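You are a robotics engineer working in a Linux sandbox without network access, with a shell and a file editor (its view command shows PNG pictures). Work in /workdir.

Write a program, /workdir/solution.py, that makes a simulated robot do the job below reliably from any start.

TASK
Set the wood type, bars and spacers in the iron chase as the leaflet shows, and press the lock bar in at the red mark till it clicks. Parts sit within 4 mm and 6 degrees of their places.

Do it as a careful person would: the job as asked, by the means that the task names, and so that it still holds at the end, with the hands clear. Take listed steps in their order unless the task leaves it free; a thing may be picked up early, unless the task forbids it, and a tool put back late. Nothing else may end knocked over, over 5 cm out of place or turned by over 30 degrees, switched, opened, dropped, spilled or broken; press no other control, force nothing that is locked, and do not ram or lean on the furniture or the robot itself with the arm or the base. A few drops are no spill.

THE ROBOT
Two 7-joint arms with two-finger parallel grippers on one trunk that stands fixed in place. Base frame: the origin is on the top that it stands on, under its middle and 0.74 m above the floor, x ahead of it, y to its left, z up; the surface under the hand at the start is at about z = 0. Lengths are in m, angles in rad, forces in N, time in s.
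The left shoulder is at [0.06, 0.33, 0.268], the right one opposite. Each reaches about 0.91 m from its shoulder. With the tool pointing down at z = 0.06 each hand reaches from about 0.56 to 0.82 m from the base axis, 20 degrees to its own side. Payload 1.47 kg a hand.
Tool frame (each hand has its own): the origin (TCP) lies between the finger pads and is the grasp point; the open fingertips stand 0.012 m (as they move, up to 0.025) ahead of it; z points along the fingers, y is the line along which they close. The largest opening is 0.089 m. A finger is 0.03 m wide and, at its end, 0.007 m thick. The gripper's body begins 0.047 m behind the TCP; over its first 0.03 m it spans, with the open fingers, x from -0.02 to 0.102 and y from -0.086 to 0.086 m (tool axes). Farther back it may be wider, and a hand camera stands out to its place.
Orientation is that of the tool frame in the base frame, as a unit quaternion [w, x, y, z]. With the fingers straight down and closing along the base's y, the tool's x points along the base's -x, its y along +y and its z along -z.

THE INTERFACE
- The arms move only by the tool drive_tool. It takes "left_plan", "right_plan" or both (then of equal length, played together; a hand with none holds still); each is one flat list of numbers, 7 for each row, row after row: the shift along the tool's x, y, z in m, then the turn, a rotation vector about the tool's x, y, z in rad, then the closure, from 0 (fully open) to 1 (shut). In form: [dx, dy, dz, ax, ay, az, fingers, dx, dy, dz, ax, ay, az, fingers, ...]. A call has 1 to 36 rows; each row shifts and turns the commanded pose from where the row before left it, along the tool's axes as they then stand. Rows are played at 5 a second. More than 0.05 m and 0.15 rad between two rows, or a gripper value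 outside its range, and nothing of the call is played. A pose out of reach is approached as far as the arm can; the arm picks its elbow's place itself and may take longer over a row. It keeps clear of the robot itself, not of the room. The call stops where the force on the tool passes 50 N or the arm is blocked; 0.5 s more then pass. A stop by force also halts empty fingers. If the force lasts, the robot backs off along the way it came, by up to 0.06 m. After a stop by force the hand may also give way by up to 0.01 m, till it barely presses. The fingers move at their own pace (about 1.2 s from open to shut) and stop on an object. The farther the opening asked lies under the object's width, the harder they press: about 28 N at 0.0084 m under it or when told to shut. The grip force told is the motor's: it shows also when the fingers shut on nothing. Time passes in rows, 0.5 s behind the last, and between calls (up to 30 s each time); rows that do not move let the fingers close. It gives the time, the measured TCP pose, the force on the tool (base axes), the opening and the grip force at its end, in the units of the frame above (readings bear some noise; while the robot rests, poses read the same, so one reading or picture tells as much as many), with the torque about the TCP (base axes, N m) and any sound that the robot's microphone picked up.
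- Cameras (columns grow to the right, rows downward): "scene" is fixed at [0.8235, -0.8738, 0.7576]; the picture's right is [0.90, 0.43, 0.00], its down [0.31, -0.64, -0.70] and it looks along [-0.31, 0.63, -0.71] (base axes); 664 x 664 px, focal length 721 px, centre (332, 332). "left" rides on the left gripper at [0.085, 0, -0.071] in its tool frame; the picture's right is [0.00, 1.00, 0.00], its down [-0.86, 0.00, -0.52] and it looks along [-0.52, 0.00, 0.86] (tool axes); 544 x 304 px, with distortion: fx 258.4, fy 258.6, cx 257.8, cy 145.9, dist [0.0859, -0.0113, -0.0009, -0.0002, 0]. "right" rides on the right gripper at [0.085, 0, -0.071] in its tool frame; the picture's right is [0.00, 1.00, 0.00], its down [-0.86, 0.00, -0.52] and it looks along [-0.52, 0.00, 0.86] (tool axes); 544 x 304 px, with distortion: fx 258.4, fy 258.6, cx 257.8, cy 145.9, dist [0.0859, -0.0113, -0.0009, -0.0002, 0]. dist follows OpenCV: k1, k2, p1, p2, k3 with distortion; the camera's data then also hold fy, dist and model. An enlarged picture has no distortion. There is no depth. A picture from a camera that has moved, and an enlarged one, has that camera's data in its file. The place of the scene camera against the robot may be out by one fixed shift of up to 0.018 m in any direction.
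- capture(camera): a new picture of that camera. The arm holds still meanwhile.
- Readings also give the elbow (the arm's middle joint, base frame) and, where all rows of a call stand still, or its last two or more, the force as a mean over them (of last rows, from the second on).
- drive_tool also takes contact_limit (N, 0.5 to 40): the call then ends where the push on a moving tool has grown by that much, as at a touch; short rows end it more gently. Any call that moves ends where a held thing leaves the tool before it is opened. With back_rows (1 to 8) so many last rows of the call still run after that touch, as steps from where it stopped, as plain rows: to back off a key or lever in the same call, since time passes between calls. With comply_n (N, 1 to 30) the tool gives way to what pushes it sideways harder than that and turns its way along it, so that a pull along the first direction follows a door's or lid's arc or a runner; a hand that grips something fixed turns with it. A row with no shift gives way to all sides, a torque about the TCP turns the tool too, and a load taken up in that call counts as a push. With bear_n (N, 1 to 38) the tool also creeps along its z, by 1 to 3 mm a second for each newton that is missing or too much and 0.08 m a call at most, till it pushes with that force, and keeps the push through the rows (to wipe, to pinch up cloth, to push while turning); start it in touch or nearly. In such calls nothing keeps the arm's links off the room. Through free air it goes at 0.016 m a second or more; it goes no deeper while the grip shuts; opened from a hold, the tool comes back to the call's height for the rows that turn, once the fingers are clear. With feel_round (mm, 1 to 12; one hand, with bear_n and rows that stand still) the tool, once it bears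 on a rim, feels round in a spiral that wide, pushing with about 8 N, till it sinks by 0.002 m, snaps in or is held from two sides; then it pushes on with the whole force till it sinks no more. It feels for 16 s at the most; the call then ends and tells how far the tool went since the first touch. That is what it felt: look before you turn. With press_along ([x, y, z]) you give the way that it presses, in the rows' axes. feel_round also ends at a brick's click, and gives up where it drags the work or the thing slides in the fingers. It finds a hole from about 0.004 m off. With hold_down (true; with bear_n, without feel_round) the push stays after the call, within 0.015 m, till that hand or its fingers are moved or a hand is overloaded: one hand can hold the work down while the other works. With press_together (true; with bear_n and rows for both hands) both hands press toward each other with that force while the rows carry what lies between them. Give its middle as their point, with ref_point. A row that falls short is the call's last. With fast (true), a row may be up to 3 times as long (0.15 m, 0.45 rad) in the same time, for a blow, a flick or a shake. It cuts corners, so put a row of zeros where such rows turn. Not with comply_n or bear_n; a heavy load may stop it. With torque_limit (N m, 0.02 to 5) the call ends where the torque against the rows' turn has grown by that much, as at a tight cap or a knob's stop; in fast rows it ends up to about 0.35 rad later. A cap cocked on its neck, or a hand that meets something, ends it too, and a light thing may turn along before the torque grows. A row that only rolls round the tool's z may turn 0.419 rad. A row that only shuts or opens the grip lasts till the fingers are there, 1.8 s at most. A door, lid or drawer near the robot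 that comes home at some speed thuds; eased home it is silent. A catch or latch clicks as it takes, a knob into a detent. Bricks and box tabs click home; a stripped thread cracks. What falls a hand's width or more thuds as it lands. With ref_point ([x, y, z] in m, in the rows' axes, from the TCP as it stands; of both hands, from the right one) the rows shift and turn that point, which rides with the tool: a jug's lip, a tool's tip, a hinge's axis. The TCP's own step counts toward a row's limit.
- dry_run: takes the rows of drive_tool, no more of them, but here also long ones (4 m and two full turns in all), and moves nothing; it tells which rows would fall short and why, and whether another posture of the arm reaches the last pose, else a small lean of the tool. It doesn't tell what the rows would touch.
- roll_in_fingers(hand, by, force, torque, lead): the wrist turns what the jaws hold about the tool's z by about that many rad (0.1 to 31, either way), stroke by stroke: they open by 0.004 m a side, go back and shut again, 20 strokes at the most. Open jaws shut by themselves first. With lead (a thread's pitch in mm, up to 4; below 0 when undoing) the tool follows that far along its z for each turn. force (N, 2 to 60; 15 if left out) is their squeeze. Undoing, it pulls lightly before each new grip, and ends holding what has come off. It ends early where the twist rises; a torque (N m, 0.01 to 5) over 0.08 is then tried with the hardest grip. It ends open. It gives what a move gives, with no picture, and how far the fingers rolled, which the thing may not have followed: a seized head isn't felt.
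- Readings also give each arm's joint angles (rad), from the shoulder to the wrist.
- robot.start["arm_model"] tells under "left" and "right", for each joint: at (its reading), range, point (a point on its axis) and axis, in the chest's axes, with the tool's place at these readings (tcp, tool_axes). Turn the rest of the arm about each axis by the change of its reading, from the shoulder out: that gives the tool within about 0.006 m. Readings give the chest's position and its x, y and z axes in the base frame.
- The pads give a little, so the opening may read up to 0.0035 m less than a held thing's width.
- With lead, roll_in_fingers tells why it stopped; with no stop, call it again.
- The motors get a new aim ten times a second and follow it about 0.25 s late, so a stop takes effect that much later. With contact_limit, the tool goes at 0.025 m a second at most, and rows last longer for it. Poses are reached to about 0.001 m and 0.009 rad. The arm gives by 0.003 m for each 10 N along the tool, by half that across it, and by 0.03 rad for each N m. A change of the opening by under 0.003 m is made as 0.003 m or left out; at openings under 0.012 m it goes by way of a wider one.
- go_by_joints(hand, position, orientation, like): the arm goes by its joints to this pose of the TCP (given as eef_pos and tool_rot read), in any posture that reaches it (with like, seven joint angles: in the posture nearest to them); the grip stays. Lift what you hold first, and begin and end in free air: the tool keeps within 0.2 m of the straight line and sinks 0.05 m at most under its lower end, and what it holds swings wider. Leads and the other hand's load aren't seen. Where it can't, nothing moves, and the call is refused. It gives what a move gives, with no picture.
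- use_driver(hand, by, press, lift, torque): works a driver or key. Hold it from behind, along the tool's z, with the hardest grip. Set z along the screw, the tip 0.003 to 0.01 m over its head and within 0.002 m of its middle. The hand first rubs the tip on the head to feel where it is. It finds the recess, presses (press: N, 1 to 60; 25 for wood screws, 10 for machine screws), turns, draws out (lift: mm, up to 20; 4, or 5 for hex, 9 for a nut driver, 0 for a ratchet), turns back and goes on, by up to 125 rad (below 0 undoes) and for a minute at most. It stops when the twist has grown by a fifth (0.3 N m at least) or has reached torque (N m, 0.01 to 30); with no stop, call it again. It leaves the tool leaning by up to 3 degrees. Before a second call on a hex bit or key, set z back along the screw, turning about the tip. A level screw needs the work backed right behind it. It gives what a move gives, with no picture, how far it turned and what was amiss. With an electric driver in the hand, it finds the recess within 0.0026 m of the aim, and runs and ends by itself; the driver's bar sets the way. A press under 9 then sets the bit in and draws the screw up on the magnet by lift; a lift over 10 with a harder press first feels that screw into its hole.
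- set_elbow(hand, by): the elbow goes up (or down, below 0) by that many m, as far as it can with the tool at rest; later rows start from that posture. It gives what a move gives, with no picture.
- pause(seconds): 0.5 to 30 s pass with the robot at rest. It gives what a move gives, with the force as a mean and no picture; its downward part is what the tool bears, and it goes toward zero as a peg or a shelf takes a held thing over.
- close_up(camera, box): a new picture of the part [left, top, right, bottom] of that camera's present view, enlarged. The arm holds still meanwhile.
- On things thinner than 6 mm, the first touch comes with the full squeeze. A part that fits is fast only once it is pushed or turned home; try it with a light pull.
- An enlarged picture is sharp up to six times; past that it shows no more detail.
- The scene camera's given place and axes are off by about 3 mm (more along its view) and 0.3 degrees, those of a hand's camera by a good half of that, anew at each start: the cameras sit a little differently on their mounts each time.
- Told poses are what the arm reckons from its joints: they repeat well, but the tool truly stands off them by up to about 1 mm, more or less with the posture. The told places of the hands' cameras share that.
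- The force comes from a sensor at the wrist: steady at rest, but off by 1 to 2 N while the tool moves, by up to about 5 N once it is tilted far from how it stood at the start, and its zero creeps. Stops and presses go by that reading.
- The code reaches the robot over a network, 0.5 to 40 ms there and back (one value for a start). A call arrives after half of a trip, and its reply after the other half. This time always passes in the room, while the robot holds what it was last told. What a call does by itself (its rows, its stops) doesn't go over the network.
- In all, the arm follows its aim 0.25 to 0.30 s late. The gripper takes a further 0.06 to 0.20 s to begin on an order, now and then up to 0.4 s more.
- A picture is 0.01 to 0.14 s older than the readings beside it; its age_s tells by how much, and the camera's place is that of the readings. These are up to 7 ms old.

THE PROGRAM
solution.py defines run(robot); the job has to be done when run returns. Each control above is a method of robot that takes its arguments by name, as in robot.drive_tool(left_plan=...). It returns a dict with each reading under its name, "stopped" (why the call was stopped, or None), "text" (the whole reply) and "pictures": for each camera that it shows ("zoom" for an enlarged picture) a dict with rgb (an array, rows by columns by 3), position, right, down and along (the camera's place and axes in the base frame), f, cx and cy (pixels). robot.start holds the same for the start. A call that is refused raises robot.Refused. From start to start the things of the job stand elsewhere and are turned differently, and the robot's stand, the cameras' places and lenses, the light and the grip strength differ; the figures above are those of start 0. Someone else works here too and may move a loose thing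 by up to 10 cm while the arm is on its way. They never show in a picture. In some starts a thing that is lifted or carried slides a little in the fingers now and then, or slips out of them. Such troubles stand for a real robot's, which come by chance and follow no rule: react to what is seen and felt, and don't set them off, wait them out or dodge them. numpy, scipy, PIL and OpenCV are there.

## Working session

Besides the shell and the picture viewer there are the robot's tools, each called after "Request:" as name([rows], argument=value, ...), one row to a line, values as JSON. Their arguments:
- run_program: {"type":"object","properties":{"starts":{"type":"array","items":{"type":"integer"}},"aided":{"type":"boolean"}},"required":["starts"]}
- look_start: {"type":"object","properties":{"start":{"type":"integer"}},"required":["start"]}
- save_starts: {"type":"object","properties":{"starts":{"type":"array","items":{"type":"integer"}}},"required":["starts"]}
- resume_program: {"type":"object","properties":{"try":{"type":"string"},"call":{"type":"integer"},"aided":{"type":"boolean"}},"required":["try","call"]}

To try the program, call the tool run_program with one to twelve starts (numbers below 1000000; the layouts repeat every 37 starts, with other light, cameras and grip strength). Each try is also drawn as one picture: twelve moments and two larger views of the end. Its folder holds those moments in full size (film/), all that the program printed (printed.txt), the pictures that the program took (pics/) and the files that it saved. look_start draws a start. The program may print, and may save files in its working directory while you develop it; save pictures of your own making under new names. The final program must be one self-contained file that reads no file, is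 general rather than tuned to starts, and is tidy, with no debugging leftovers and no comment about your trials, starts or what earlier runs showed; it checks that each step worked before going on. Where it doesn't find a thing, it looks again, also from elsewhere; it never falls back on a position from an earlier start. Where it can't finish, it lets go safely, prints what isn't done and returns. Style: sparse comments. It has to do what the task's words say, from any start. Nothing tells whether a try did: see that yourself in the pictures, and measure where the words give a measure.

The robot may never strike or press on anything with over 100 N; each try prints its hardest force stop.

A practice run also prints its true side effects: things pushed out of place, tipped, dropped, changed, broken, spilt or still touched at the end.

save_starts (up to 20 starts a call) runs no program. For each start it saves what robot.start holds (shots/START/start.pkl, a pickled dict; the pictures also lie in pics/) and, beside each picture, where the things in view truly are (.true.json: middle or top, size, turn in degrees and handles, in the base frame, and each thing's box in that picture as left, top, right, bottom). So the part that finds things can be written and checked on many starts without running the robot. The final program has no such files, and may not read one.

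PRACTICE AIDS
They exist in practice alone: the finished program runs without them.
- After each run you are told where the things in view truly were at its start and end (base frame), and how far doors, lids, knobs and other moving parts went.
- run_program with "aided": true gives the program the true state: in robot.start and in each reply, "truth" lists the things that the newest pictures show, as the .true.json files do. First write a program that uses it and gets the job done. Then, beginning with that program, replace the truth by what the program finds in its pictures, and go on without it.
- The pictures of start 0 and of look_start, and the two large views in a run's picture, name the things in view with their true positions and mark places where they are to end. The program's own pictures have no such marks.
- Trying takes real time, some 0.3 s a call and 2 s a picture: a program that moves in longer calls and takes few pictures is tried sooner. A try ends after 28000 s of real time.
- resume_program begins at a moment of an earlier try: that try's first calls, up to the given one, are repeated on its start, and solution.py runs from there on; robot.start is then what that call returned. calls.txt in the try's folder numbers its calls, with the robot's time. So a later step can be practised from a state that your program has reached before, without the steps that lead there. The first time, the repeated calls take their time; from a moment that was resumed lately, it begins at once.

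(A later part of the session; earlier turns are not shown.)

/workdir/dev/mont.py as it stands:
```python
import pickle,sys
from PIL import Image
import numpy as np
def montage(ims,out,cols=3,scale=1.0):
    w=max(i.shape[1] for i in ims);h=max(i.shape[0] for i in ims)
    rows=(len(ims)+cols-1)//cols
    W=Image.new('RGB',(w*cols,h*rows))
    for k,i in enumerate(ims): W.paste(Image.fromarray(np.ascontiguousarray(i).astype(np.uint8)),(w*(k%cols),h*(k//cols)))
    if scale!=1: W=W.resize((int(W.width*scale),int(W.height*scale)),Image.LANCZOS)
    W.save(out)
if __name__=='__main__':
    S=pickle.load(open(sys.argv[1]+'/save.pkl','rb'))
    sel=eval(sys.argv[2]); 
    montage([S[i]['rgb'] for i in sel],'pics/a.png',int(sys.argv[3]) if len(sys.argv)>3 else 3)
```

```bash
cd /workdir; cat src/80_job*
```

```text
# ---------------------------------------------------------------- the forme

FORME = (["bar"], ["spacer", *"NEPO", "spacer"], ["bar"], [*"OIDUTS"], ["bar"], ["lock"])
GAP = 0.4 * MM


class Slot:
    """A part's place in the chase's frame."""

    def __init__(self, kind, x, y, row, last):
        self.kind, self.row, self.last, self.T = kind, row, last, pose([x, y, kind.half[2]])

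    @property
    def solids(self):
        return moved(self.T, self.kind.solids)

    def touches(self, other):
        return other is not self and clearance(self.solids, other.solids) < MM


def lay_out():
    slots, back = [], HALF_DEPTH - MM
    for row, names in enumerate(FORME):
        kinds = [KINDS[name] for name in names]
        left = -(sum(kind.size[0] + GAP for kind in kinds) - GAP) / 2
        for i, kind in enumerate(kinds):
            slots.append(Slot(kind, left + kind.half[0], back - kind.half[1], row, i == len(kinds) - 1))
            left += kind.size[0] + GAP
        back -= kinds[0].size[1] + GAP
    return slots


SLOTS = lay_out()
LOCK = SLOTS[-1]


def letting_go(slot, grip_pose, width):
    """How high over the floor and how far short of its place a part has to be let go, for the fingers' sake."""
    solids = [FLOOR, *WALLS] + solids_of(SLOTS[:SLOTS.index(slot)])
    hand = moved(slot.T @ grip_pose, finger_boxes(width) + finger_boxes(width + 4 * MM))
    room = slot.T[1, 3] - slot.kind.half[1] + HALF_DEPTH - FINGER_THIN - 3 * MM
    shorts = [short for short in np.arange(11, 20, 2) * MM if short < room] or [0]
    for drop, short in product(np.arange(0.5, 5.6, 0.5) * MM, shorts):
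        if clearance(moved(pose([MM, -short, drop]), hand), solids) > 0.9 * MM:
            return drop, short
    return None


@lru_cache(None)
def grip_depth(slot):
    """The deepest grip with which the part can be put on the floor, else a shallow one."""
    for depth in np.array([12, 10, 9, 8, 7]) * MM:
        grip = setting_grip(slot.kind, depth, 1)
        plan = letting_go(slot, grip.T, grip.width)
        if plan and plan[0] < 1.1 * MM and depth < slot.kind.half[2] + 2 * MM:
            return depth
    return 6 * MM


# ---------------------------------------------------------------- the job

BOARD_PLACES = [(x, 0.015, 0) for x in (0.32, 0.17, -0.17, -0.32)]
OUTER_PLACES = [(-0.45, 0.03, 0), (0.43, 0, 0), (0.3, -0.17, 0), (0.1, -0.2, 0), (-0.1, -0.2, 0), (-0.27, -0.13, 0),
                (-0.3, 0.17, 0)]
CHASE_PLACES = [(0, 0, 0), (0, 0, 0.03)]
STAGES = [(x, y) for y in (-0.185, -0.245) for x in (0.15, 0.05, 0.25, -0.05)]
BACK, LEFT, FRONT, RIGHT = np.arange(4) * np.pi / 2
OVER_BARS, OVER_TYPE = 18.5 * MM, 24.5 * MM
DROP, TRIES = 4 * MM, 12


class Job:
    def __init__(self, robot):
        self.robot, self.bench = robot, Bench(robot)
        self.arm, self.width, self.widened, self.locked = self.bench.arm, 0.0, None, False
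        self.tries, self.pushes = Counter(), Counter()

    def park_other_hand(self):
        other = Arm(self.robot, "left")
        high = shifted(other.aim, (0.42 - other.aim[2, 3]) * UP)
        other.line(high, high, pose(np.r_[other.shoulder[:2] + (0.27, 0.03), 0.42], high[:3, :3]))

    def error(self, slot, T):
        """How far a pose is off the slot: along x, y and z of the chase, and turned."""
        local = inverse(self.bench.chase @ slot.T) @ T
        ways = 1 + slot.kind.two_way
        return np.r_[local[:3, 3], wrap(ways * heading_of(local)) / ways]

    def hemming(self, slot):
        """The slots next to this one that come later in the forme, but are filled already."""
        return [other for other in SLOTS[SLOTS.index(slot):] if other in self.bench.set and slot.touches(other)]

    # ------------------------------------------------------------ taking

    def on_forme(self, part):
        """Whether a loose part lies on set ones."""
        return any(part.place[2] > other.place[2] + 8 * MM and clearance(part.solids, other.solids) < 4 * MM
                   for other in self.bench.set.values())

    def seek(self, slot):
        """The part for the slot or one that has to go first, seen just now, with the pictures that show it."""
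        bench = self.bench

        def candidates():
            return [part for part in bench.loose if part.kind is slot.kind or self.on_forme(part)]

        def merit(part):
            return (min(part.score, 0.65) + 0.05 * bool(self.direct(part, slot)) - 0.2 * part.toppled + self.on_forme(part)
                    - 0.05 * np.linalg.norm(part.place - bench.chase[:3, 3]) + 0.2 * bench.near_chase(part.place, 0))

        inner = [*apply(bench.room, BOARD_PLACES), *apply(bench.chase, CHASE_PLACES)]
        places = [place for group in (inner, apply(bench.room, OUTER_PLACES))
                  for place in sorted(group, key=lambda place: np.linalg.norm((place - self.arm.aim[:3, 3])[:2]))]
        search = [(place, spin) for spin in (0, np.pi / 2) for place in places]
        for _ in range(len(search) + 6):
            if not candidates():
                if not search:
                    break
                bench.look_round(*search.pop(0))
                continue
            old = max(candidates(), key=merit)
            if old.kind.letter and abs(old.T[2, 2]) < 0.7:
                pictures = bench.look(old.place, np.arctan2(old.T[1, 2], old.T[0, 2]), lean=-15 * DEG)
            else:
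                pictures = bench.look(old.place, bench.nearer(heading_of(old.T)))
            if old in bench.loose:
                bench.loose.remove(old)
            for part in candidates():
                if np.linalg.norm(part.place - old.place) < 0.02:
                    return part, pictures
        raise Hopeless(f"no {slot.kind.name} was found")

    def direct(self, part, slot):
        """A grip with which the part can go straight into the slot: (turn of the part, grip, opening) or None."""
        bench, options = self.bench, []
        if part.toppled or part.kind is not slot.kind:
            return None
        for flip, side in product((np.eye(4), HALF_TURN)[:1 + part.kind.two_way], (1, -1)):
            grip = setting_grip(part.kind, grip_depth(slot), side)
            if self.arm.posture(bench.chase @ slot.T @ grip.T) is None:
                continue
            tool = part.T @ flip @ grip.T
            if opening := best_opening(bench, part, tool, grip.width):
                spin = abs(wrap(heading_of(tool) - heading_of(self.arm.aim)))
                options.append((opening / MM - spin + side, flip, grip, opening))
        return max(options, key=lambda option: option[0])[1:] if options else None

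    def pick(self, part, grip, opening, pictures):
        bench, arm, kind = self.bench, self.arm, part.kind
        arm.asked = opening
        bench.travel(backed(part.T @ grip.approach, HOVER))
        picture = bench.shoot(corners_of(part.solids, 12 * MM))
        others = near(part.place, bench.solids(but=part), 0.11)
        flat = np.abs(part.T[2, :3]).max() > 0.99999
        T = fit(kind.shape, part.T, [picture] + pictures * (not flat), (2.5, 2, 1.5, 1, 1), others, FLAT if flat else FREE)
        bench.misses.append(part.place)
        if judge(kind, T, [picture], others) < 0.4 or apart(T, part.T)[0] > 6 * MM:
            raise Trouble(f"the {kind.name} is no longer where it was")
        part.T, tool = T, T @ grip.approach
        arm.line(backed(tool, 0.75 * HOVER))
        if arm.creep(tool):
            arm.line(backed(tool, HOVER), step=0.01)
            raise Trouble(f"the fingers met something at the {kind.name}")
        before = arm.measured
        arm.fingers(grip.width - 12 * MM)
        widest = grip.width if np.allclose(grip.approach, grip.T) else np.linalg.norm(kind.size[:2])
        if not grip.width - 5 * MM < arm.opening < widest + 2.5 * MM:
            arm.fingers(opening)
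            arm.line(backed(tool, HOVER), step=0.01)
            raise Trouble(f"the fingers missed the {kind.name}")
        bench.misses.pop()
        bench.loose.remove(part)
        bench.held, self.width = Part(kind, inverse(grip.T)), grip.width
        bench.held.T[[0, 2], 3] = (inverse(before) @ T)[[0, 2], 3]
        arm.line(shifted(tool, 8 * MM * UP), shifted(backed(tool, 0.01), 0.02 * UP), step=0.008)
        self.check_hold()

    @property
    def holding(self):
        return self.bench.held and self.arm.opening > self.width - 7 * MM

    def check_hold(self):
        if not self.holding:
            raise Trouble(f"the {self.bench.held.kind.name} slipped from the fingers")

    def see_held(self):
        """Measures how far the part has slid down in the fingers, and whether it still sits square."""
        bench, held = self.bench, self.bench.held
        self.check_hold()
        picture = bench.shoot()
        kept = np.kron(np.eye(2), picture.tool[:3, :3].T)[[0, 3, 4]]
        tries = []
        for slide in np.array([0, 2.5, 5, 7.5]) * MM:
            T = fit(held.kind.shape, picture.tool @ shifted(held.T, slide * UP), [picture], (1.5, 1, 0.8, 0.6, 0.6), held=kept)
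            tries.append((judge(held.kind, T, [picture]) - slide / 0.08, inverse(picture.tool) @ T))
        held.score, T = max(tries, key=lambda x: x[0])
        if T[2, 3] - held.place[2] > 1.5 * MM:
            held.T = shifted(held.T, (T[2, 3] - held.place[2] - 0.5 * MM) * UP)
        return picture

    def release(self):
        """Opens a little and draws the hand back; returns the part as it was let go."""
        bench, arm = self.bench, self.arm
        part = Part(bench.held.kind, arm.measured @ bench.held.T)
        arm.fingers(max(self.width, arm.opening) + 4 * MM)
        bench.held = None
        arm.line(backed(arm.aim, 0.025), step=0.008)
        return part

    # ------------------------------------------------------------ taking anew

    def stage_for(self, kind, grip, width, up):
        """A pose on the free table for a part held so, with this axis of it upward."""
        bench = self.bench
        solids = bench.solids()
        things = [solid for solid in solids if solid[1][0] < 0.5]
        axis = np.cross(up, UP)
        lying = turn((unit(axis) if axis.any() else X_AXIS) * np.arccos(up[2]))
        spins = (0, 180) if kind.long else (0, 180, 90, -90, 45, -45, 135, -135)
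        options = []
        for (x, y), spin in product(STAGES, spins):
            T = bench.room @ pose([x, y, np.abs(up) @ kind.half - 14 * MM], turn(spin * DEG * UP) @ lying)
            tool = T @ grip
            if (clearance(moved(T, kind.solids), things) > 0.035
                    and clearance(moved(shifted(tool, DROP * UP), hand_boxes(width + 4 * MM)), solids) > MM
                    and (q := self.arm.posture(tool)) is not None):
                options.append((abs(q[4]) + 3 * max(0, 0.6 - q[5]) + 0.3 * abs(q[6]) + abs(q[3] - 2), T))
        return min(options, key=lambda option: option[0])[1] if options else None

    def move_aside(self, part, pictures):
        """Carries a part to the free table, turning it nearer to upright if it is not and that can be done."""
        options = []
        for cost, grip in rough_grips(part):
            fingers = corners_of(moved(grip.T, finger_boxes(grip.width)))
            for up in np.r_[np.eye(3), -np.eye(3)]:
                # With the fingers in the way, the part has to be let go above the table.
                height, steepness = np.abs(up) @ part.kind.half, -up @ grip.T[:3, 2]
                drop = max(1.5 * MM - (fingers @ up).min() - height, 0)
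                if (abs(up @ grip.T[:3, 1]) < 0.1 and steepness > 0.45 and drop < DROP and height < 0.03
                        and up[2] > part.T[2, 2] - 0.5):
                    options.append((cost - 20 * up[2] - 2 * np.log(steepness) + 0.4 * (drop + height) / MM, grip, up))
        for _, grip, up in sorted(options, key=lambda option: option[0]):
            opening = best_opening(self.bench, part, part.T @ grip.approach, grip.width)
            stage = self.stage_for(part.kind, grip.T, grip.width, up) if opening else None
            if stage is not None:
                self.pick(part, grip, opening, pictures)
                self.put_down(stage)
                return True
        return False

    def put_down(self, stage):
        bench, arm = self.bench, self.arm
        tool = stage @ inverse(bench.held.T)
        bench.travel(shifted(tool, 0.02 * UP))
        self.check_hold()
        arm.creep(shifted(tool, -6 * MM * UP), 2 * MM, 3.0)
        self.check_hold()
        bench.loose.append(Part(self.release().kind, stage))

    def put_back(self):
        """Lays what the hand holds on the free table."""
        held = self.bench.held
        upward = (self.arm.aim @ held.T)[2, :3]
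        up = np.sign(upward) * (np.abs(upward) == np.abs(upward).max())
        stage = self.stage_for(held.kind, inverse(held.T), self.width, up)
        if stage is None:
            raise Trouble(f"there is no room to put the {held.kind.name} down")
        self.put_down(stage)

    # ------------------------------------------------------------ setting

    def gap(self, slot):
        """The middle of the gap that the set parts leave at a slot, as x and y from the slot."""
        def beside(side):
            return [self.error(other, part.T)[0] for other, part in self.bench.set.items()
                    if other.row == slot.row and other.touches(slot) and side * (other.T[0, 3] - slot.T[0, 3]) > 0]

        return sum((beside(side) or [0.6 * MM * side])[0] for side in (-1, 1)) / 2, -0.7 * MM

    def lower(self, slot):
        """Brings the held part down into the chase, against the part or wall on its left, and lets it go."""
        bench, arm, kind = self.bench, self.arm, slot.kind

        def tool(x, y, z, pitch=0.0):
            return bench.chase @ shifted(slot.T, [x, y, z]) @ pose(rotation=-pitch * Y_AXIS) @ inverse(bench.held.T)

        def offset():
            return self.error(slot, arm.measured @ bench.held.T)[:3]

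        def slide(x, y, z, pitch=0.0, play=0.3 * MM):
            goal, force = tool(x, y, z, pitch), arm.read("contact_force")
            way = unit(goal[:3, 3] - arm.aim[:3, 3])
            touched = arm.creep(goal, 0.8 * MM, 3.0) or (force - arm.read("contact_force")) @ way > 1.3
            self.check_hold()
            return (offset() - play * way @ bench.chase[:3, :3])[:2] if touched else (x, y)

        def sink(x, y, z, pitch=0.0):
            touched = arm.creep(tool(x, y, z, pitch), 2 * MM)
            self.check_hold()
            if touched and offset()[2] > max(z + 3 * MM, 8 * MM):
                raise Trouble(f"the {kind.name} met something in the chase")
            return offset()[2] + 0.8 * MM if touched else z

        bench.travel(tool(3 * MM, -13 * MM * (slot is not LOCK), 0.03))
        picture = self.see_held()
        if not bench.shows_chase([picture], bench.chase, moved(picture.tool, bench.held.solids)):
            raise Trouble("the chase is no longer where it was")
        plan = letting_go(slot, inverse(bench.held.T), self.width)
        if bench.held.score < 0.4 or plan is None:
            raise Trouble(f"the {kind.name} has slid in the fingers")
        drop, short = plan
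        x, y, over_rim = 3 * MM, -short if short else -2.5 * MM, RIM + 1.5 * MM
        if hemmed := self.hemming(slot):
            x, y = self.gap(slot)
            drop = OVER_TYPE - kind.half[2] - bench.held.place[2] + tip_ahead(self.width)
        arm.line(tool(x, y, 0.026))
        if kind.long:
            x, pitch = 2 * MM, 2.5 * DEG
            if not short:
                _, y = slide(x, 0.6 * MM, sink(x, y, over_rim))
            x, _ = slide(-2.2 * MM, y, sink(x, y, RIM + 0.5 * MM, pitch), pitch, 0.8 * MM)
            x = max(x, -1.2 * MM)
            sink(x, y, max(RIM - 2.5 * MM, drop))
            sink(x, y, drop)
        elif hemmed:
            sink(x, y, drop)
        elif slot.last:
            x, _ = slide(-1.5 * MM, y, sink(x, y, over_rim), play=0.6 * MM)
            sink(x, y, drop)
        else:
            slide(-0.6 * MM, y, sink(x, y, drop))
        part = self.release()
        part.T = pose(np.r_[part.place[:2], bench.chase[2, 3] + kind.half[2]], heading_of(part.T) * UP)
        bench.set[slot] = part

    def push(self, slot, toward, beyond=MM):
        """Pushes a set part till it stops or is that far beyond its slot; tells whether the fingers had room."""
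        bench, arm, part = self.bench, self.arm, self.bench.set[slot]
        frame = bench.chase @ pose(rotation=toward * UP)
        place = apply(inverse(frame), part.place)
        way = apply(inverse(frame) @ bench.chase, slot.T[:3, 3])[1] + beyond - place[1]
        others = moved(inverse(frame), bench.solids(but=part))
        heading = np.round(heading_of(inverse(frame) @ arm.aim) / np.pi) * np.pi
        high, over = part.kind.size[2] - FINGER_STEP + MM, OVER_BARS if part.kind.letter else RIM + 1.2 * MM
        # (turn of the tool, opening, height of the tips): with the fingers' flat, with their edges, with one finger
        styles = [(90, 0.06, 4 * MM) if part.kind.long else (0, 0, high), (90, 0, 5.5 * MM), (0, 0.033, high),
                  (0, 0.042, high), (0, 0, over), (0, 0.062, over)]
        for (spin, opening, tips), aside, flip in product(styles, np.array([0, 3, -3, 6, -6, 9, -9]) * MM, (0, np.pi)):
            behind = part.kind.half[int(toward in (BACK, FRONT))] + (FINGER_HALF_WIDTH if spin else opening / 2 + FINGER_THIN)
            touch = pose([place[0] + aside, place[1] - behind, tips + tip_ahead(opening)],
                         pointing_down(heading + spin * DEG + flip))
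            start, end = shifted(touch, -1.8 * MM * Y_AXIS), shifted(touch, way * Y_AXIS)
            nearly = shifted(touch, max(way - beyond - 2.5 * MM, -1.8 * MM) * Y_AXIS)
            fingers = moved(start, hand_boxes(opening)) + moved(nearly, hand_boxes(opening))
            if clearance(fingers, others) > 0.9 * MM and arm.posture(frame @ start) is not None:
                break
        else:
            return False
        arm.fingers(opening)
        bench.travel(frame @ shifted(start, (0.031 - tips) * UP))
        if not arm.creep(frame @ start):
            arm.creep(frame @ end, 1.5 * MM)
            reached = apply(inverse(frame), arm.measured[:3, 3])[1] - touch[1, 3]
            part.T = pose(apply(frame, place + max(reached, 0) * Y_AXIS), bench.chase[:3, :3])
            arm.line(shifted(arm.aim, -2 * MM * frame[:3, 1]))
        arm.line(shifted(arm.aim, 0.03 * UP), step=0.01)
        return True

    def widen(self, slot):
        """Pushes the parts that hem an empty slot in away from it."""
        for other in self.hemming(slot):
            toward = RIGHT if other.row == slot.row else FRONT
            if other.kind.long:
                # The fingers cannot get at a bar from the gap, so they push it with a letter of the row.
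                row = [mate for mate in self.bench.set if mate.row == slot.row and mate.kind.letter]
                other = min(row, key=lambda mate: abs(mate.T[0, 3] - slot.T[0, 3] / 2), default=other)
            self.push(other, toward, 3.5 * MM)
        self.widened = slot
        self.inspect()

    def inspect(self):
        """Measures the set parts anew; those that are not seated near their places count as loose again."""
        bench = self.bench
        pictures = bench.view_chase()
        if not bench.follow_chase(pictures):
            pictures = bench.find_chase_again()
        for slot, part in list(bench.set.items()):
            if not (self.seen_in(slot, pictures) and self.pushable(slot, part)):
                bench.loose.append(bench.set.pop(slot))

    def seen_in(self, slot, pictures):
        """Fits a set part to the pictures; tells whether they show it."""
        bench = self.bench
        kind, part = slot.kind, bench.set[slot]
        if any(self.on_forme(other) and clearance(other.solids, part.solids) < 0.012 for other in bench.loose):
            return True
        others = near(part.place, bench.fixed + solids_of(x for x in bench.set.values() if x is not part), 0.11)
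        for reaches in ((2, 1.5, 1, 0.8, 0.8), (5, 4, 3, 2, 1.5, 1, 0.8, 0.8)):
            T = fit(kind.top, part.T, pictures, reaches, others, LEVEL if slot is LOCK else FLAT)
            part.score = judge(kind, T, pictures, others, kind.top)
            if part.score > 0.65:
                break
            # Later parts hide the edges of the low ones, whose colour then has to do.
            if self.hemming(slot) and not kind.letter and colouring(kind, part.T, pictures, others) > 0.6:
                return True
        part.T = T
        # A narrow gap in a row looks much like an I, but has no wood at its ends.
        return part.score > 0.45 and (not kind.letter or part.score + colouring(kind, T, pictures, others, kind.margins) > 1)

    def pushable(self, slot, part):
        """Whether the part stands on the floor of the chase where pushing brings it into the slot."""
        x, y, z, angle = self.error(slot, part.T)
        return (part.kind is slot.kind and tilt_of(part.T) < 3 * DEG and abs(z) < (7 if slot is LOCK else 2) * MM
                and -4 * MM < x < 9 * MM and -0.03 < y < 5 * MM and abs(angle) < 12 * DEG)

    def wanted_push(self, slot):
        x, y, _, angle = self.error(slot, self.bench.set[slot].T)
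        if slot is LOCK or self.pushes[slot] >= 4:
            return None
        if x > (2.5 * MM if slot.last else 0.9 * MM) and not slot.kind.long and y > -1.2 * MM:
            return LEFT
        return BACK if y < -1.2 * MM or abs(angle) > 4 * DEG else None

    def fill(self, slot):
        """Takes the next step toward getting a part into the slot."""
        bench = self.bench
        part, pictures = self.seek(slot)
        if self.pushable(slot, part):
            bench.loose.remove(part)
            bench.set[slot] = part
        elif not (way := self.direct(part, slot)):
            nearest = sorted(bench.loose, key=lambda other: clearance(other.solids, part.solids))
            if not any(self.move_aside(other, pictures) for other in nearest[:4]
                       if clearance(other.solids, part.solids) < 0.04):
                raise Trouble(f"the {part.kind.name} cannot be taken")
        elif self.hemming(slot) and self.widened is not slot:
            self.widen(slot)
        else:
            flip, grip, opening = way
            part.T, self.widened = part.T @ flip, None
            self.pick(part, grip, opening, pictures)
            self.lower(slot)
            self.pushes.clear()
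            if self.hemming(slot):
                self.inspect()

    def press(self):
        """Presses on the lock bar's red rib, harder and harder till it clicks."""
        bench, arm = self.bench, self.arm
        bench.loose.clear()
        self.inspect()
        if len(bench.set) < len(SLOTS):
            return
        part = bench.set[LOCK]
        top = pose(part.place + (part.kind.half[2] + tip_ahead(0)) * UP, pointing_down(bench.nearer(heading_of(part.T))))
        arm.fingers(0)
        bench.travel(shifted(top, 0.016 * UP))
        clicks = arm.clicks
        if arm.creep(shifted(top, -6 * MM * UP), MM):
            for force in (10, 18, 25, 32, 38):
                if arm.clicks == clicks:
                    arm.play([arm.aim] * 10, bear_n=force)
            if arm.clicks == clicks:
                arm.creep(shifted(arm.aim, -0.025 * UP), 0.7 * MM, 40.0)
        arm.line(shifted(arm.aim, 0.04 * UP), step=0.01)
        self.locked = arm.clicks > clicks
        if not self.locked:
            raise Trouble("the lock bar did not click")

    # ------------------------------------------------------------ the whole

    def step(self):
        for slot in SLOTS:
            if slot not in self.bench.set:
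                return self.attempt(slot, self.fill, slot)
            if (toward := self.wanted_push(slot)) is not None:
                self.pushes[slot] += 1
                if self.push(slot, toward):
                    return self.inspect()
        self.attempt("pressing", self.press)

    def attempt(self, name, action, *arguments):
        self.tries[name] += 1
        if self.tries[name] > TRIES:
            raise Hopeless("a step failed again and again")
        action(*arguments)

    def recover(self):
        """Gets the hand free and empty after a step that went wrong, and looks at what came of it."""
        bench, arm = self.bench, self.arm
        where = apply(arm.measured, [0, 0, 0.02])
        if where[2] < 0.08:
            arm.line(shifted(arm.aim, 0.03 * UP), step=0.01)
        if self.holding:
            self.put_back()
        else:
            bench.held = None
            bench.look_round(np.r_[where[:2], bench.chase[2, 3]])
        if bench.near_chase(where, 0.06):
            self.inspect()

    def work(self):
        action = self.step
        while not self.locked:
            try:
                action()
                action = self.step
            except (Trouble, self.robot.Refused):
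                self.tries["recovering"] += 0.25
                if self.tries["recovering"] > TRIES:
                    raise Hopeless("too many steps failed")
                action = self.recover

    def leave(self):
        """Empties the hand and takes it up, clear of the work."""
        arm = self.arm
        with suppress(Trouble, self.robot.Refused):
            if self.holding:
                self.put_back()
        arm.line(shifted(arm.aim, max(0.2 - arm.aim[2, 3], 0) * UP))

    def left_undone(self):
        errors = {slot: self.error(slot, part.T) for slot, part in self.bench.set.items()}
        undone = [f"the {slot.kind.name} (part {i}) is not in its place" for i, slot in enumerate(SLOTS, 1)
                  if slot not in errors or np.hypot(*errors[slot][:2]) > 4 * MM or abs(errors[slot][3]) > 6 * DEG]
        return undone + ["the lock bar has not clicked"] * (not self.locked)


def run(robot):
    job = Job(robot)
    try:
        job.park_other_hand()
        job.bench.find_chase()
        for place in apply(job.bench.room, BOARD_PLACES):
            job.bench.look_round(place)
        job.bench.surveyed = True
        job.work()
        job.inspect()
    except (Trouble, Hopeless, robot.Refused) as reason:
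        print(f"Stopped: {reason}.")
    job.leave()
    undone = job.left_undone()
    print("Not done: " + "; ".join(undone) + "." if undone else "The forme is set and the lock bar has clicked.")
```

```bash
cd /workdir; cat dev/hook.py dev/chaos.py dev/lib.py dev/build.py; ls runs | tail -12
```

```text
# ================= dev hook
import pickle, traceback, time, base64
np.set_printoptions(precision=1, suppress=True, linewidth=220)
LOG = open('log.txt', 'w'); REC = []; JOB = [None]; STATES = {}; LOOKS = []
def log(*a): print(*a, file=LOG, flush=True)
class Spy:
    def __init__(s, robot): s.r = robot; s.start = robot.start; s.Refused = robot.Refused; s.n = 0; s.truth = None
    def __getattr__(s, name):
        def call(**k):
            try: r = getattr(s.r, name)(**k)
            except s.Refused as e: log('      REFUSED', name, str(e)[:200]); s.n += 1; REC.append((name, k, {})); raise
            s.n += 1
            REC.append((name, k, r))
            if name == 'close_up': s.truth = r.get('truth')
            else:
                extra = ' '.join('%s=%s' % (x[:4], v) for x, v in k.items() if 'plan' not in x and x not in ('position', 'orientation', 'like', 'hand'))
                snd = [l for l in r['text'].split('\n') if 'heard' in l.lower()]
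                if r.get('stopped') or snd or name != 'drive_tool' or 'bear_n' in k: log('      #%d' % s.n, name[:5], extra, (r.get('stopped') or '').split(';')[0].replace('(right hand): the force on the tool changed by as much as was asked', 'touch').replace('stopped in ', ''), snd or '', r.get('right_contact_force'))
            return r
        return call
def rel(T, C):
    L = inverse(C) @ T
    return '%s %s' % (L[:3, 3] * 1e3, turn_of(L) / DEG)
def wrapm(cls, name, after=None, before=None):
    f = getattr(cls, name)
    def g(self, *a, **k):
        if before: before(self, *a, **k)
        try: r = f(self, *a, **k)
        except Trouble as e:
            if not getattr(e, 'seen', 0): log('   #%d %s TROUBLE %s' % (JOB[0].robot.n, name, e))
            e.seen = 1; raise
        if after: after(self, r, *a, **k)
        return r
    setattr(cls, name, g)
def N(): return '#%d' % JOB[0].robot.n
def parts_text(b, parts): return ' '.join('%s(%.0f,%.0f,%.0f t%.0f %.2f)' % (p.kind.name, *(apply(inverse(b.room), p.place) * 1e3), tilt_of(p.T) / DEG, p.score) for p in parts)
def true_of(part):
    T = [t for t in JOB[0].robot.truth or [] if t['name'].endswith({'lock': 'lock bar', 'bar': 'furniture bar', 'block': ''}.get(part.kind.name, ' ' + part.kind.name.lower()))]
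    if not T: return ''
    t = min(T, key=lambda t: np.linalg.norm(t['centre'] - part.place))
    return 'TRUE-EST %s yaw %.0f tilt %s' % (JOB[0].bench.chase[:3, :3].T @ (t['centre'] - part.place) * 1e3, wrap(2 * (t['yaw'] * DEG - heading_of(part.T))) / 2 / DEG, t.get('tilt'))
def a_chase(b, r): log(N(), 'chase', b.chase[:3, 3] * 1e3, '%.2f' % (heading_of(b.chase) / DEG), 'eye', b.eye.offset[:3, 3] * 1e3, turn_of(b.eye.offset) / DEG)
wrapm(Bench, 'find_chase', a_chase); wrapm(Bench, 'find_chase_again', a_chase)
def a_look(b, pics, target, heading, distance=0.22, lean=0):
    LOOKS.append(dict(n=JOB[0].robot.n, count=len(pics), target=target, distance=distance, chase=b.chase, room=b.room, set=[(SLOTS.index(s), p.T) for s, p in b.set.items()]))
wrapm(Bench, 'look', a_look)
wrapm(Bench, 'look_round', lambda b, r, place, spin=0: log(N(), 'round', apply(inverse(b.room), place) * 1e3, len(b.loose), parts_text(b, b.loose) if JOB[0].tries else ''))
def a_follow(b, r, P):
    sc = support(CHASE, b.chase, P, solids_of(b.set.values()))
    if not r or sc[0] < 0.7 or apart(b.chase, b.room)[0] > 1.5 * MM: log('  ', N(), 'follow', r, rel(b.chase, b.room), '%.2f %d' % sc)
wrapm(Bench, 'follow_chase', a_follow)
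_hunt = hunt
def hunt(kind, *a):
    t = time.time(); r = _hunt(kind, *a)
    if r: log('  ', N(), 'hunt', kind.name, '%.1fs' % (time.time() - t), parts_text(JOB[0].bench, [r]), true_of(r))
    return r
wrapm(Job, 'put_down', lambda j, r, stage: log('  ', N(), 'staged', rel(stage, j.bench.room)))
wrapm(Job, 'work', before=lambda j: log(N(), 'survey', len(j.bench.loose), parts_text(j.bench, j.bench.loose)))
wrapm(Job, 'seek', lambda j, r, slot: log(N(), 't=%.0f' % j.arm.reply['clock'], 'SLOT', SLOTS.index(slot), parts_text(j.bench, [r[0]]), 'loose', len(j.bench.loose), true_of(r[0])))
def a_pick(j, r, part, grip, opening, pics): log('  ', N(), 'picked', part.kind.name, 'open %.0f width %.1f read %.1f' % (opening * 1e3, grip.width * 1e3, j.arm.opening * 1e3), 'lean %.0f' % (180 - tilt_of(j.arm.aim) / DEG), true_of(part)); j.hold0 = j.bench.held.T.copy()
wrapm(Job, 'pick', a_pick)
def a_held(j, p):
    h = j.bench.held
    log('  ', N(), 'held', rel(h.T, j.hold0), '%.2f' % h.score, true_of(Part(h.kind, p.tool @ j.hold0)))
wrapm(Job, 'see_held', a_held)
wrapm(Bench, 'feel_floor', lambda b, r: log(N(), 'floor', r))
wrapm(Job, 'release', lambda j, r: log('  ', N(), 'released', rel(r.T, j.bench.chase @ (next(s for s in SLOTS if s not in j.bench.set).T if j.bench.near_chase(r.place, 0) else np.eye(4)))))
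wrapm(Job, 'push', lambda j, r, slot, toward, beyond=0: log('  ', N(), 'pushed' if r else 'nopush', SLOTS.index(slot), ['back', 'left', 'front', 'right'][int(round(toward / np.pi * 2))], j.error(slot, j.bench.set[slot].T)[:2] * 1e3, 'opening %.0f' % (j.arm.opening * 1e3)))
def a_inspect(j, r):
    b = j.bench; L = list(b.set.items()); full = len(L) == 16 or len(L) != j.before
    E = {s: j.error(s, p.T) for s, p in L}
    log('  ', N(), 'inspect %d/%d' % (len(L), j.before), ' '.join('%s(%.1f,%.1f,%.1f|%.2f)' % (p.kind.name[:2], *(E[s][:2] * 1e3), E[s][3] / DEG, p.score) for s, p in L if full or s is L[-1][0] or p.score < .65 or np.hypot(*E[s][:2]) > 2.5 * MM or abs(E[s][3]) > 2.5 * DEG), true_of(L[-1][1]) if L else '', ('STRAY ' + parts_text(b, b.loose[len(L) - j.before:])) if len(L) != j.before else '')
wrapm(Job, 'inspect', a_inspect, lambda j: setattr(j, 'before', len(j.bench.set)))
def kkey(k): return k.name if k.name != 'block' else 'block' + BLOCKS[k].name
ALLK = {**KINDS, **{'block'+n:KINDS[n] for n in 'OEI'}}
def save(j):
    b = j.bench
    STATES[j.robot.n] = dict(chase=b.chase, room=b.room, loose=[(kkey(p.kind), p.T, p.score) for p in b.loose], set=[(SLOTS.index(s), p.T) for s, p in b.set.items()], eye=(b.eye.offset, b.eye.white), aim=j.arm.aim, asked=j.arm.asked)
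wrapm(Job, 'step', before=save)
for _n in ('lower', 'put_down', 'move_aside', 'press', 'fill', 'leave'): wrapm(Job, _n)
wrapm(Job, 'recover', lambda j, r: log(N(), 'recovered'))
_init = Job.__init__
def _i(self, robot):
    JOB[0] = self; _init(self, robot)
    if RESUME:
        s, b = RESUME['state'], self.bench
        b.chase, b.room = s['chase'], s.get('room', s['chase']); b.eye.offset, b.eye.white = s['eye']; self.arm.aim, self.arm.asked = s['aim'], s['asked']
        b.loose = [Part(ALLK[n], T, sc) for n, T, sc in s['loose']]; b.set = {SLOTS[i]: Part(SLOTS[i].kind, T) for i, T in s['set']}
        b.surveyed = True; self.park_other_hand = b.find_chase = lambda: None
        def work():
            del b.look_round
            if 'meddle' in globals(): meddle(self)
            Job.work(self)
        b.look_round = lambda *a: None; self.work = work
Job.__init__ = _i
_run = run
def run(robot):
    spy = Spy(robot); t = time.time()
    if RESUME: spy.start = {**RESUME['start'], **RESUME['reply']}; spy.n = RESUME['n']
    first = spy.n
    try: _run(spy)
    except Exception: log(traceback.format_exc()); print(traceback.format_exc()[-300:])
    finally:
        log('real %.0f s' % (time.time() - t))
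        pickle.dump(dict(start=spy.start, rec=REC, first=first, states=STATES, looks=LOOKS), open('rec.pkl', 'wb'))

# ================= chaos (dev only): the robot itself drops parts and takes set ones out
CH = dict(rng=None, drops=None, outs=None, n=0, live=False)
def chaos_init(j):
    if CH['rng'] is None:
        rng = CH['rng'] = np.random.default_rng(int(j.robot.start['pictures']['right']['rgb'].sum()) + SEED)
        CH['drops'] = set(rng.choice(18, DROPS, replace=False).tolist())
        ks = sorted(rng.choice(np.arange(4, 16), OUTS, replace=False).tolist())
        CH['outs'] = {k: int(rng.choice([i for i in range(k - 1) if SLOTS[i].kind.letter] + ([0] if k == 4 else [7] if k in (9, 10, 11) else []))) for k in ks}
        log('CHAOS', CH['drops'], CH['outs'])
_travel = Bench.travel
def travel(b, goal, **kw):
    j = JOB[0]; arm = j.arm
    if b.held and not CH['live'] and b.near_chase(goal[:3, 3], 0):
        CH['n'] += 1
        if CH['n'] - 1 in CH['drops']:
            real = j.robot.drive_tool
            def once(**k):
                del j.robot.drive_tool
                rows = np.array(k['right_plan']).reshape(-1, 7); cut = int(CH['rng'].integers(0, len(rows))); shut = rows[0, 6]
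                rows = rows[:cut + 3].copy(); rows[cut:, 6] = 1 - (j.width + 0.012) / OPEN
                real(right_plan=rows.ravel().tolist())
                r = dict(real(right_plan=[0.0] * 6 + [float(shut)])); r['stopped'] = 'chaos'
                log('   CHAOS drop', b.held.kind.name, 'row', cut, 'at', apply(inverse(b.room), np.array(r['right_eef_pos'])) * 1e3)
                return r
            j.robot.drive_tool = once
    return _travel(b, goal, **kw)
Bench.travel = travel
def take_out(j, i):
    b, arm, slot = j.bench, j.arm, SLOTS[i]; part = b.set[slot]; kind = slot.kind; rng = CH['rng']
    top = part.T @ pose([0.055 * kind.long, 0, 0])
    w = kind.size[1]; tips = (14.0 if i == 0 else 5 if kind.long else 18.3) * MM
    if i == 7: tips = 24.5 * MM; return log('   CHAOS skipped')
    tool = pose(np.r_[top[:2, 3], b.chase[2, 3] + tips + tip_ahead(w)], pointing_down(b.nearer(heading_of(b.chase))))
    arm.fingers(w + 8 * MM); b.travel(shifted(tool, 0.03 * UP)); arm.creep(tool); arm.fingers(w - 12 * MM)
    arm.line(shifted(tool, 0.035 * UP), step=0.005)
    n = len(b.set)
    spot = [0, -0.055, 0.002] if n <= 8 and (kind.long or rng.random() < 0.6) else [rng.uniform(-.08, .08), -0.16, -0.012]
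    goal = pose(apply(b.chase, spot) + (tips + tip_ahead(w)) * UP + (tool[:3, 3] - part.place) * [1, 1, 0], turn(rng.uniform(-.5, .5) * UP * (not kind.long)) @ tool[:3, :3])
    arm.line(pose(np.r_[goal[:2, 3], arm.aim[2, 3]], goal[:3, :3])); arm.creep(goal); arm.fingers(w + 6 * MM); arm.line(shifted(goal, 0.05 * UP))
    log('   CHAOS took out', i, kind.name, 'with', n, 'set, to', np.array(spot) * 1e3)
_fill = Job.fill
def fill(j, slot):
    chaos_init(j); k = SLOTS.index(slot)
    if k in CH['outs'] and len(j.bench.set) == k:
        CH['live'] = True; take_out(j, CH['outs'].pop(k)); CH['live'] = False
    return _fill(j, slot)
Job.fill = fill
import sys,glob,pickle,time,json; sys.path.insert(0,'/workdir/dev')
from mont import montage
for _f in sorted(glob.glob('/workdir/src/*.py')): exec(compile(open(_f).read(),_f,'exec'))
np.set_printoptions(precision=2,suppress=True,linewidth=200)
RUNS=sorted(glob.glob('/workdir/runs/00[89]_start*'),key=lambda r:int(r.split('start')[1]))
def undist(d):
    if 'dist' not in d: return d
    K=np.array([[d['f'],0,d['cx']-.5],[0,d['fy'],d['cy']-.5],[0,0,1]]); K2=K.copy(); K2[1,1]=d['f']
    e=dict(d); e['rgb']=cv2.undistort(d['rgb'],K,np.array(d['dist']),None,K2); return e
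def load(run,eye):
    D=pickle.load(open(run+'/save.pkl','rb')); P=[]
    for d in D['pics']:
        p=Picture(undist(d),eye,d['tool'][:3,3],d['opening']); p.tag=d['tag']; P.append(p)
    return D,P
def dots(im,px,col,s=1):
    for u in px:
        if np.all(np.abs(u)<5000): cv2.circle(im,(int((u[0]+.5)*s*16-8),int((u[1]+.5)*s*16-8)),10,col,-1,cv2.LINE_AA,4)
def big(p,s=1): return cv2.resize(p.rgb,None,fx=s,fy=s,interpolation=cv2.INTER_CUBIC).copy()
def kind_of(t):
    n=t['name']
    return KINDS[n[-1].upper()] if 'letter' in n else KINDS['spacer'] if 'spacer' in n else KINDS['lock'] if 'lock' in n else KINDS['bar'] if 'bar' in n else None
def truth_pose(t): return pose(t['centre'],[0,0,t['yaw']*DEG])
def draw(im,p,shape,T,col=(0,255,0),s=1,others=()):
    X,g,o,w=edges_seen(p,shape,T,0.001,others)
    if len(X): dots(im,p.pixels(X),col,s)
def rundir(r): return (glob.glob('/workdir/runs/%s'%r) or sorted(glob.glob('/workdir/runs/%s*'%r)))[-1]
def rec(run):
    run=rundir(run); D=pickle.load(open(run+'/rec.pkl','rb')); eye=Eye()
    if isinstance(D,tuple): D=dict(start=D[0],rec=D[1],first=0,looks=[],states={int(f[-7:-4]):pickle.load(open(f,'rb')) for f in sorted(glob.glob(run+'/state_*.pkl'))})
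    S=D['states']; R=dict(enumerate(D['rec'],D['first']+1))
    if S: eye.offset,eye.white=S[min(S)]['eye']
    P={}; op=D['start']['right_grip_width']; tcp=np.array(D['start']['right_eef_pos'])
    for i,(n,k,r) in R.items():
        if 'right_grip_width' in r: op=r['right_grip_width']; tcp=np.array(r['right_eef_pos'])
        if n=='close_up' and k['camera']=='right' and r: P[i]=Picture(r['pictures']['zoom'],eye,tcp,op); P[i].truth=r.get('truth')
    return R,P,S,D
class Rob: pass
def kkey(k): return k.name if k.name != 'block' else 'block' + BLOCKS[k].name
ALLK = {**KINDS, **{'block'+n:KINDS[n] for n in 'OEI'}}
def job_at(D,n):
    r=Rob(); r.start=D['start']; j=Job(r); b=j.bench; s=D['states'][max(k for k in D['states'] if k<=n)]
    b.chase,b.room=s['chase'],s.get('room',s['chase']); b.eye.offset,b.eye.white=s['eye']; j.arm.aim=s['aim']
    b.loose=[Part(ALLK[k],T,sc) for k,T,sc in s['loose']]; b.set={SLOTS[i]:Part(SLOTS[i].kind,T) for i,T in s['set']}
    return j
def show(ims,cols=2,name='o'):
    h=max(i.shape[0] for i in ims); w=max(i.shape[1] for i in ims); rows=-(-len(ims)//cols); out=np.zeros((rows*h,cols*w,3),np.uint8)
    for k,i in enumerate(ims): out[k//cols*h:k//cols*h+i.shape[0],k%cols*w:k%cols*w+i.shape[1]]=i
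    cv2.imwrite('/workdir/dev/%s.png'%name,out[...,::-1])
def wire(im,p,boxes,col,s=1):
    for T,h in boxes:
        c=p.pixels(apply(T,CORNERS*h))
        for i in range(8):
            for b in (1,2,4):
                if i&b==0: cv2.line(im,tuple(((c[i]+.5)*s*16-8).astype(int)),tuple(((c[i|b]+.5)*s*16-8).astype(int)),col,1,cv2.LINE_AA,4)
#!/usr/bin/env python3
"""build.py [final | chaos DROPS OUTS SEED | RUN CALL [meddle.py]]"""
import sys,glob,pickle,base64,py_compile
s=''.join(open(f).read() for f in sorted(glob.glob('/workdir/src/*.py')))
a=sys.argv[1:]
if a[:1]!=['final']:
    s+=open('/workdir/dev/hook.py').read()
    if a[:1]==['chaos']: s+='RESUME = None\nDROPS, OUTS, SEED = %s\n'%', '.join(a[1:4])+open('/workdir/dev/chaos.py').read()
    elif a:
        run=sorted(glob.glob('/workdir/runs/%s*'%a[0]))[-1]; n=int(a[1]); D=pickle.load(open(run+'/rec.pkl','rb'))
        if isinstance(D,tuple): D=dict(start=D[0],rec=D[1],first=0,states={n:pickle.load(open(run+'/state_%03d.pkl'%n,'rb'))})
        if n not in D['states']: print(list(D['states'])); sys.exit(1)
        start=dict(D['start']); start['pictures']={'right':{k:(v[...,:1]*0 if k=='rgb' else v) for k,v in start['pictures']['right'].items()}}; start.pop('truth',None)
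        moves=[r for _,_,r in D['rec'][:n-D['first']] if 'right_eef_pos' in r]
        reply={k:v for k,v in (moves[-1] if moves else {}).items() if k not in ('pictures','truth','arm_model')}
        import zlib
        blob=base64.b64encode(zlib.compress(pickle.dumps(dict(start=start,reply=reply,n=n,state=D['states'][n])))).decode()
        s+='import zlib\nRESUME = pickle.loads(zlib.decompress(base64.b64decode(%r)))\n'%blob
        if a[2:]: s+=open(a[2]).read()
    else: s+='RESUME = None\n'
open('/workdir/solution.py','w').write(s); py_compile.compile('/workdir/solution.py',doraise=True); print(s.count('\n'),'lines')
018_start0
019_start13
019_start14
019_start15
019_start18
019_start19
019_start5
020_start14
020_start15
020_start18
020_start19
020_start5
```

```bash
cd /workdir; for r in 020_start18; do cut -c1-170 runs/$r/log.txt | grep -v ' round ' | grep -nE 'CHAOS|TROUBLE|STRAY|hunt|staged|nopush|Trace' | head -50; done; cat dev/k5.py dev/l3.py dev/g5.py
```

```text
6:CHAOS {1, 3, 6, 9} {12: 9}
14:   #73 hunt spacer 3.4s spacer(227,-67,2 t4 0.78) TRUE-EST [ 8.5 85.2  2. ] yaw 70 tilt 0
17:   CHAOS drop spacer row 10 at [-53.9  28.5  60.5]
18:   #81 lower TROUBLE the hand was stopped on its way
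21:   #94 hunt N 8.0s O(-229,31,7 t0 0.62) TRUE-EST [-0.1 -0.5  0.3] yaw -0 tilt 0
22:   #94 hunt O 7.7s O(-229,31,7 t0 0.62) TRUE-EST [-0.1 -0.5  0.3] yaw -0 tilt 0
27:   #104 staged [ 250.  -245.    -5.5] [  0.   0. 180.]
28:   #108 hunt N 2.8s N(309,19,7 t0 0.85) TRUE-EST [-0.5 -0.4  0.3] yaw 0 tilt 0
39:   #150 staged [  50.  -245.    -2.5] [ -0.  -0. -90.]
42:   CHAOS drop N row 15 at [-32.2  28.   64.4]
43:   #162 lower TROUBLE the hand was stopped on its way
67:   CHAOS drop O row 9 at [46.1 28.  64.6]
68:   #264 lower TROUBLE the hand was stopped on its way
69:   #269 hunt O 8.2s O(-34,28,35 t0 0.69) TRUE-EST [ 0.5 -0.1  0.2] yaw 0 tilt 0
82:   #318 staged [ -50.  -185.    -5.5] [  0.   0. 135.]
83:   #322 hunt spacer 3.8s spacer(-52,-182,-5 t0 0.66) TRUE-EST [-0.5 -1.4  2.3] yaw -0 tilt 90
93:   CHAOS drop bar row 18 at [-52.2 -11.   63. ]
94:   #359 lower TROUBLE the hand was stopped on its way
108:   #424 staged [ 250.  -245.    -2.5] [  0.   0. 180.]
137:   CHAOS took out 9 I with 12 set, to [ -25. -160.  -12.]
165:   #663 nopush 10 left [2.3 0.1] opening 89
166:   #663 nopush 11 left [3.1 1.4] opening 89
178:   #786 pick TROUBLE the bar is no longer where it was
182:   #808 pick TROUBLE the bar is no longer where it was
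190:   #879 staged [ 150.  -245.    -5.5] [  0.   0. 180.]
# replay whole looks: k5.py RUN FROM TO
from lib import *
import lib
run,a,b_=sys.argv[1],int(sys.argv[2]),int(sys.argv[3])
R,P,S,D=rec(run); j=job_at(D,a); b=j.bench; b.surveyed=True
TR=[(i,t) for i,(n,k,r) in R.items() for t in r.get('truth') or []]
def txt(p,n):
    c=[t for i,t in TR if abs(i-n)<4 and kind_of(t) is p.kind]; t=min(c,key=lambda t:np.linalg.norm(t['centre']-p.place)) if c else None
    return '%s%s t%.0f %.2f'%(p.kind.name,np.round(apply(inverse(b.room),p.place)*1e3).astype(int),tilt_of(p.T)/DEG,p.score)+(' err %.0f t%d'%(np.linalg.norm(t['centre']-p.place)*1e3,t['tilt']) if t else ' ?')
_h=lib.hunt; _b=Search.best
def bp(s):
    r=_b(s); print('      seed',np.round(apply(inverse(b.room),s.point)*1e3),'merit %.0f'%s.merit_of(r)); return r
def h(kind,*x):
    t=time.time(); r=_h(kind,*x); print('    hunt',kind.name,'%.1fs'%(time.time()-t),txt(r,L['n']) if r else None); return r
lib.hunt=h; Search.best=bp
ims=[]
for L in D['looks']:
    if not a<=L['n']<=b_: continue
    pics=[P[i] for i in sorted(P) if i<=L['n']][-L['count']:] if L['count'] else []
    b.chase=L['chase']; b.set={SLOTS[i]:Part(SLOTS[i].kind,T) for i,T in L['set']}; b.two_views=lambda *x:pics
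    if len(sys.argv)>4: b.loose=[p for p in b.loose if p.kind.name!=sys.argv[4]]
    print('look',L['n'],np.round(apply(inverse(b.room),L['target'])*1e3)); old=list(b.loose); b.look(L['target'],0,L['distance'])
    new=[p for p in b.loose if p not in old]; print('   odd',[txt(p,L['n']) for p in new if p.score<0.8 or tilt_of(p.T)>0.01],'wanting',[k.name for k in b.wanting(0.62)])
    for p in pics:
        im=big(p,1)
        for q in new: wire(im,p,q.solids,(0,255,0) if q.score>0.62 else (255,0,0))
        ims.append(im)
if ims: show(ims[:6],2)
from lib import *
R,P,S,D=rec(sys.argv[1]); ids=[int(x) for x in sys.argv[2:]]
print([i for i in P if min(ids)-5<i<max(ids)+5])
show([cv2.resize(P[i].rgb,None,fx=640/P[i].rgb.shape[1],fy=640/P[i].rgb.shape[1]) for i in ids if i in P],2)
from lib import *
R,P,S,D=rec('017_start19'); j=job_at(D,480); b=j.bench
class Done(Exception): pass
def pick(part,grip,opening,pics):
    tool=part.T@grip.T; print('   pick lean %.0f width %.0f opening %.0f tip %s'%(180-tilt_of(tool)/DEG,grip.width*1e3,opening*1e3,apply(grip.T,[0,0,tip_ahead(grip.width)])*1e3),end=' '); j.g=grip
def put(stage): 
    tool=stage@j.g.T; print('stage',apply(inverse(b.room),stage[:3,3])*1e3,'up',stage[2,:3],'lean %.0f'%(180-tilt_of(tool)/DEG),'low %.1f'%(corners_of(moved(tool,finger_boxes(j.g.width)))[:,2].min()*1e3))
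j.pick=pick; j.put_down=put; b.loose=[]
for name in 'I','E','O','spacer','bar','lock':
  k=KINDS[name]
  for lab,rot in (('side',np.pi/2*Y_AXIS),('end',np.pi/2*X_AXIS),('down',np.pi*Y_AXIS)):
    if k.long and lab=='side': continue
    for (x,y,yaw) in ((-0.143,-0.04,0),(0.3,0.05,2.0)):
        Rm=turn(yaw*UP)@turn(rot); p=Part(k,b.room@pose([x,y,np.abs(Rm[2])@k.half-5*MM],Rm)); b.loose=[p]
        t=time.time(); print(name,lab,x,end=' '); r=j.move_aside(p,[]); 
        if not r or time.time()-t>2: print('      ->',r,'%.1f s'%(time.time()-t))
```

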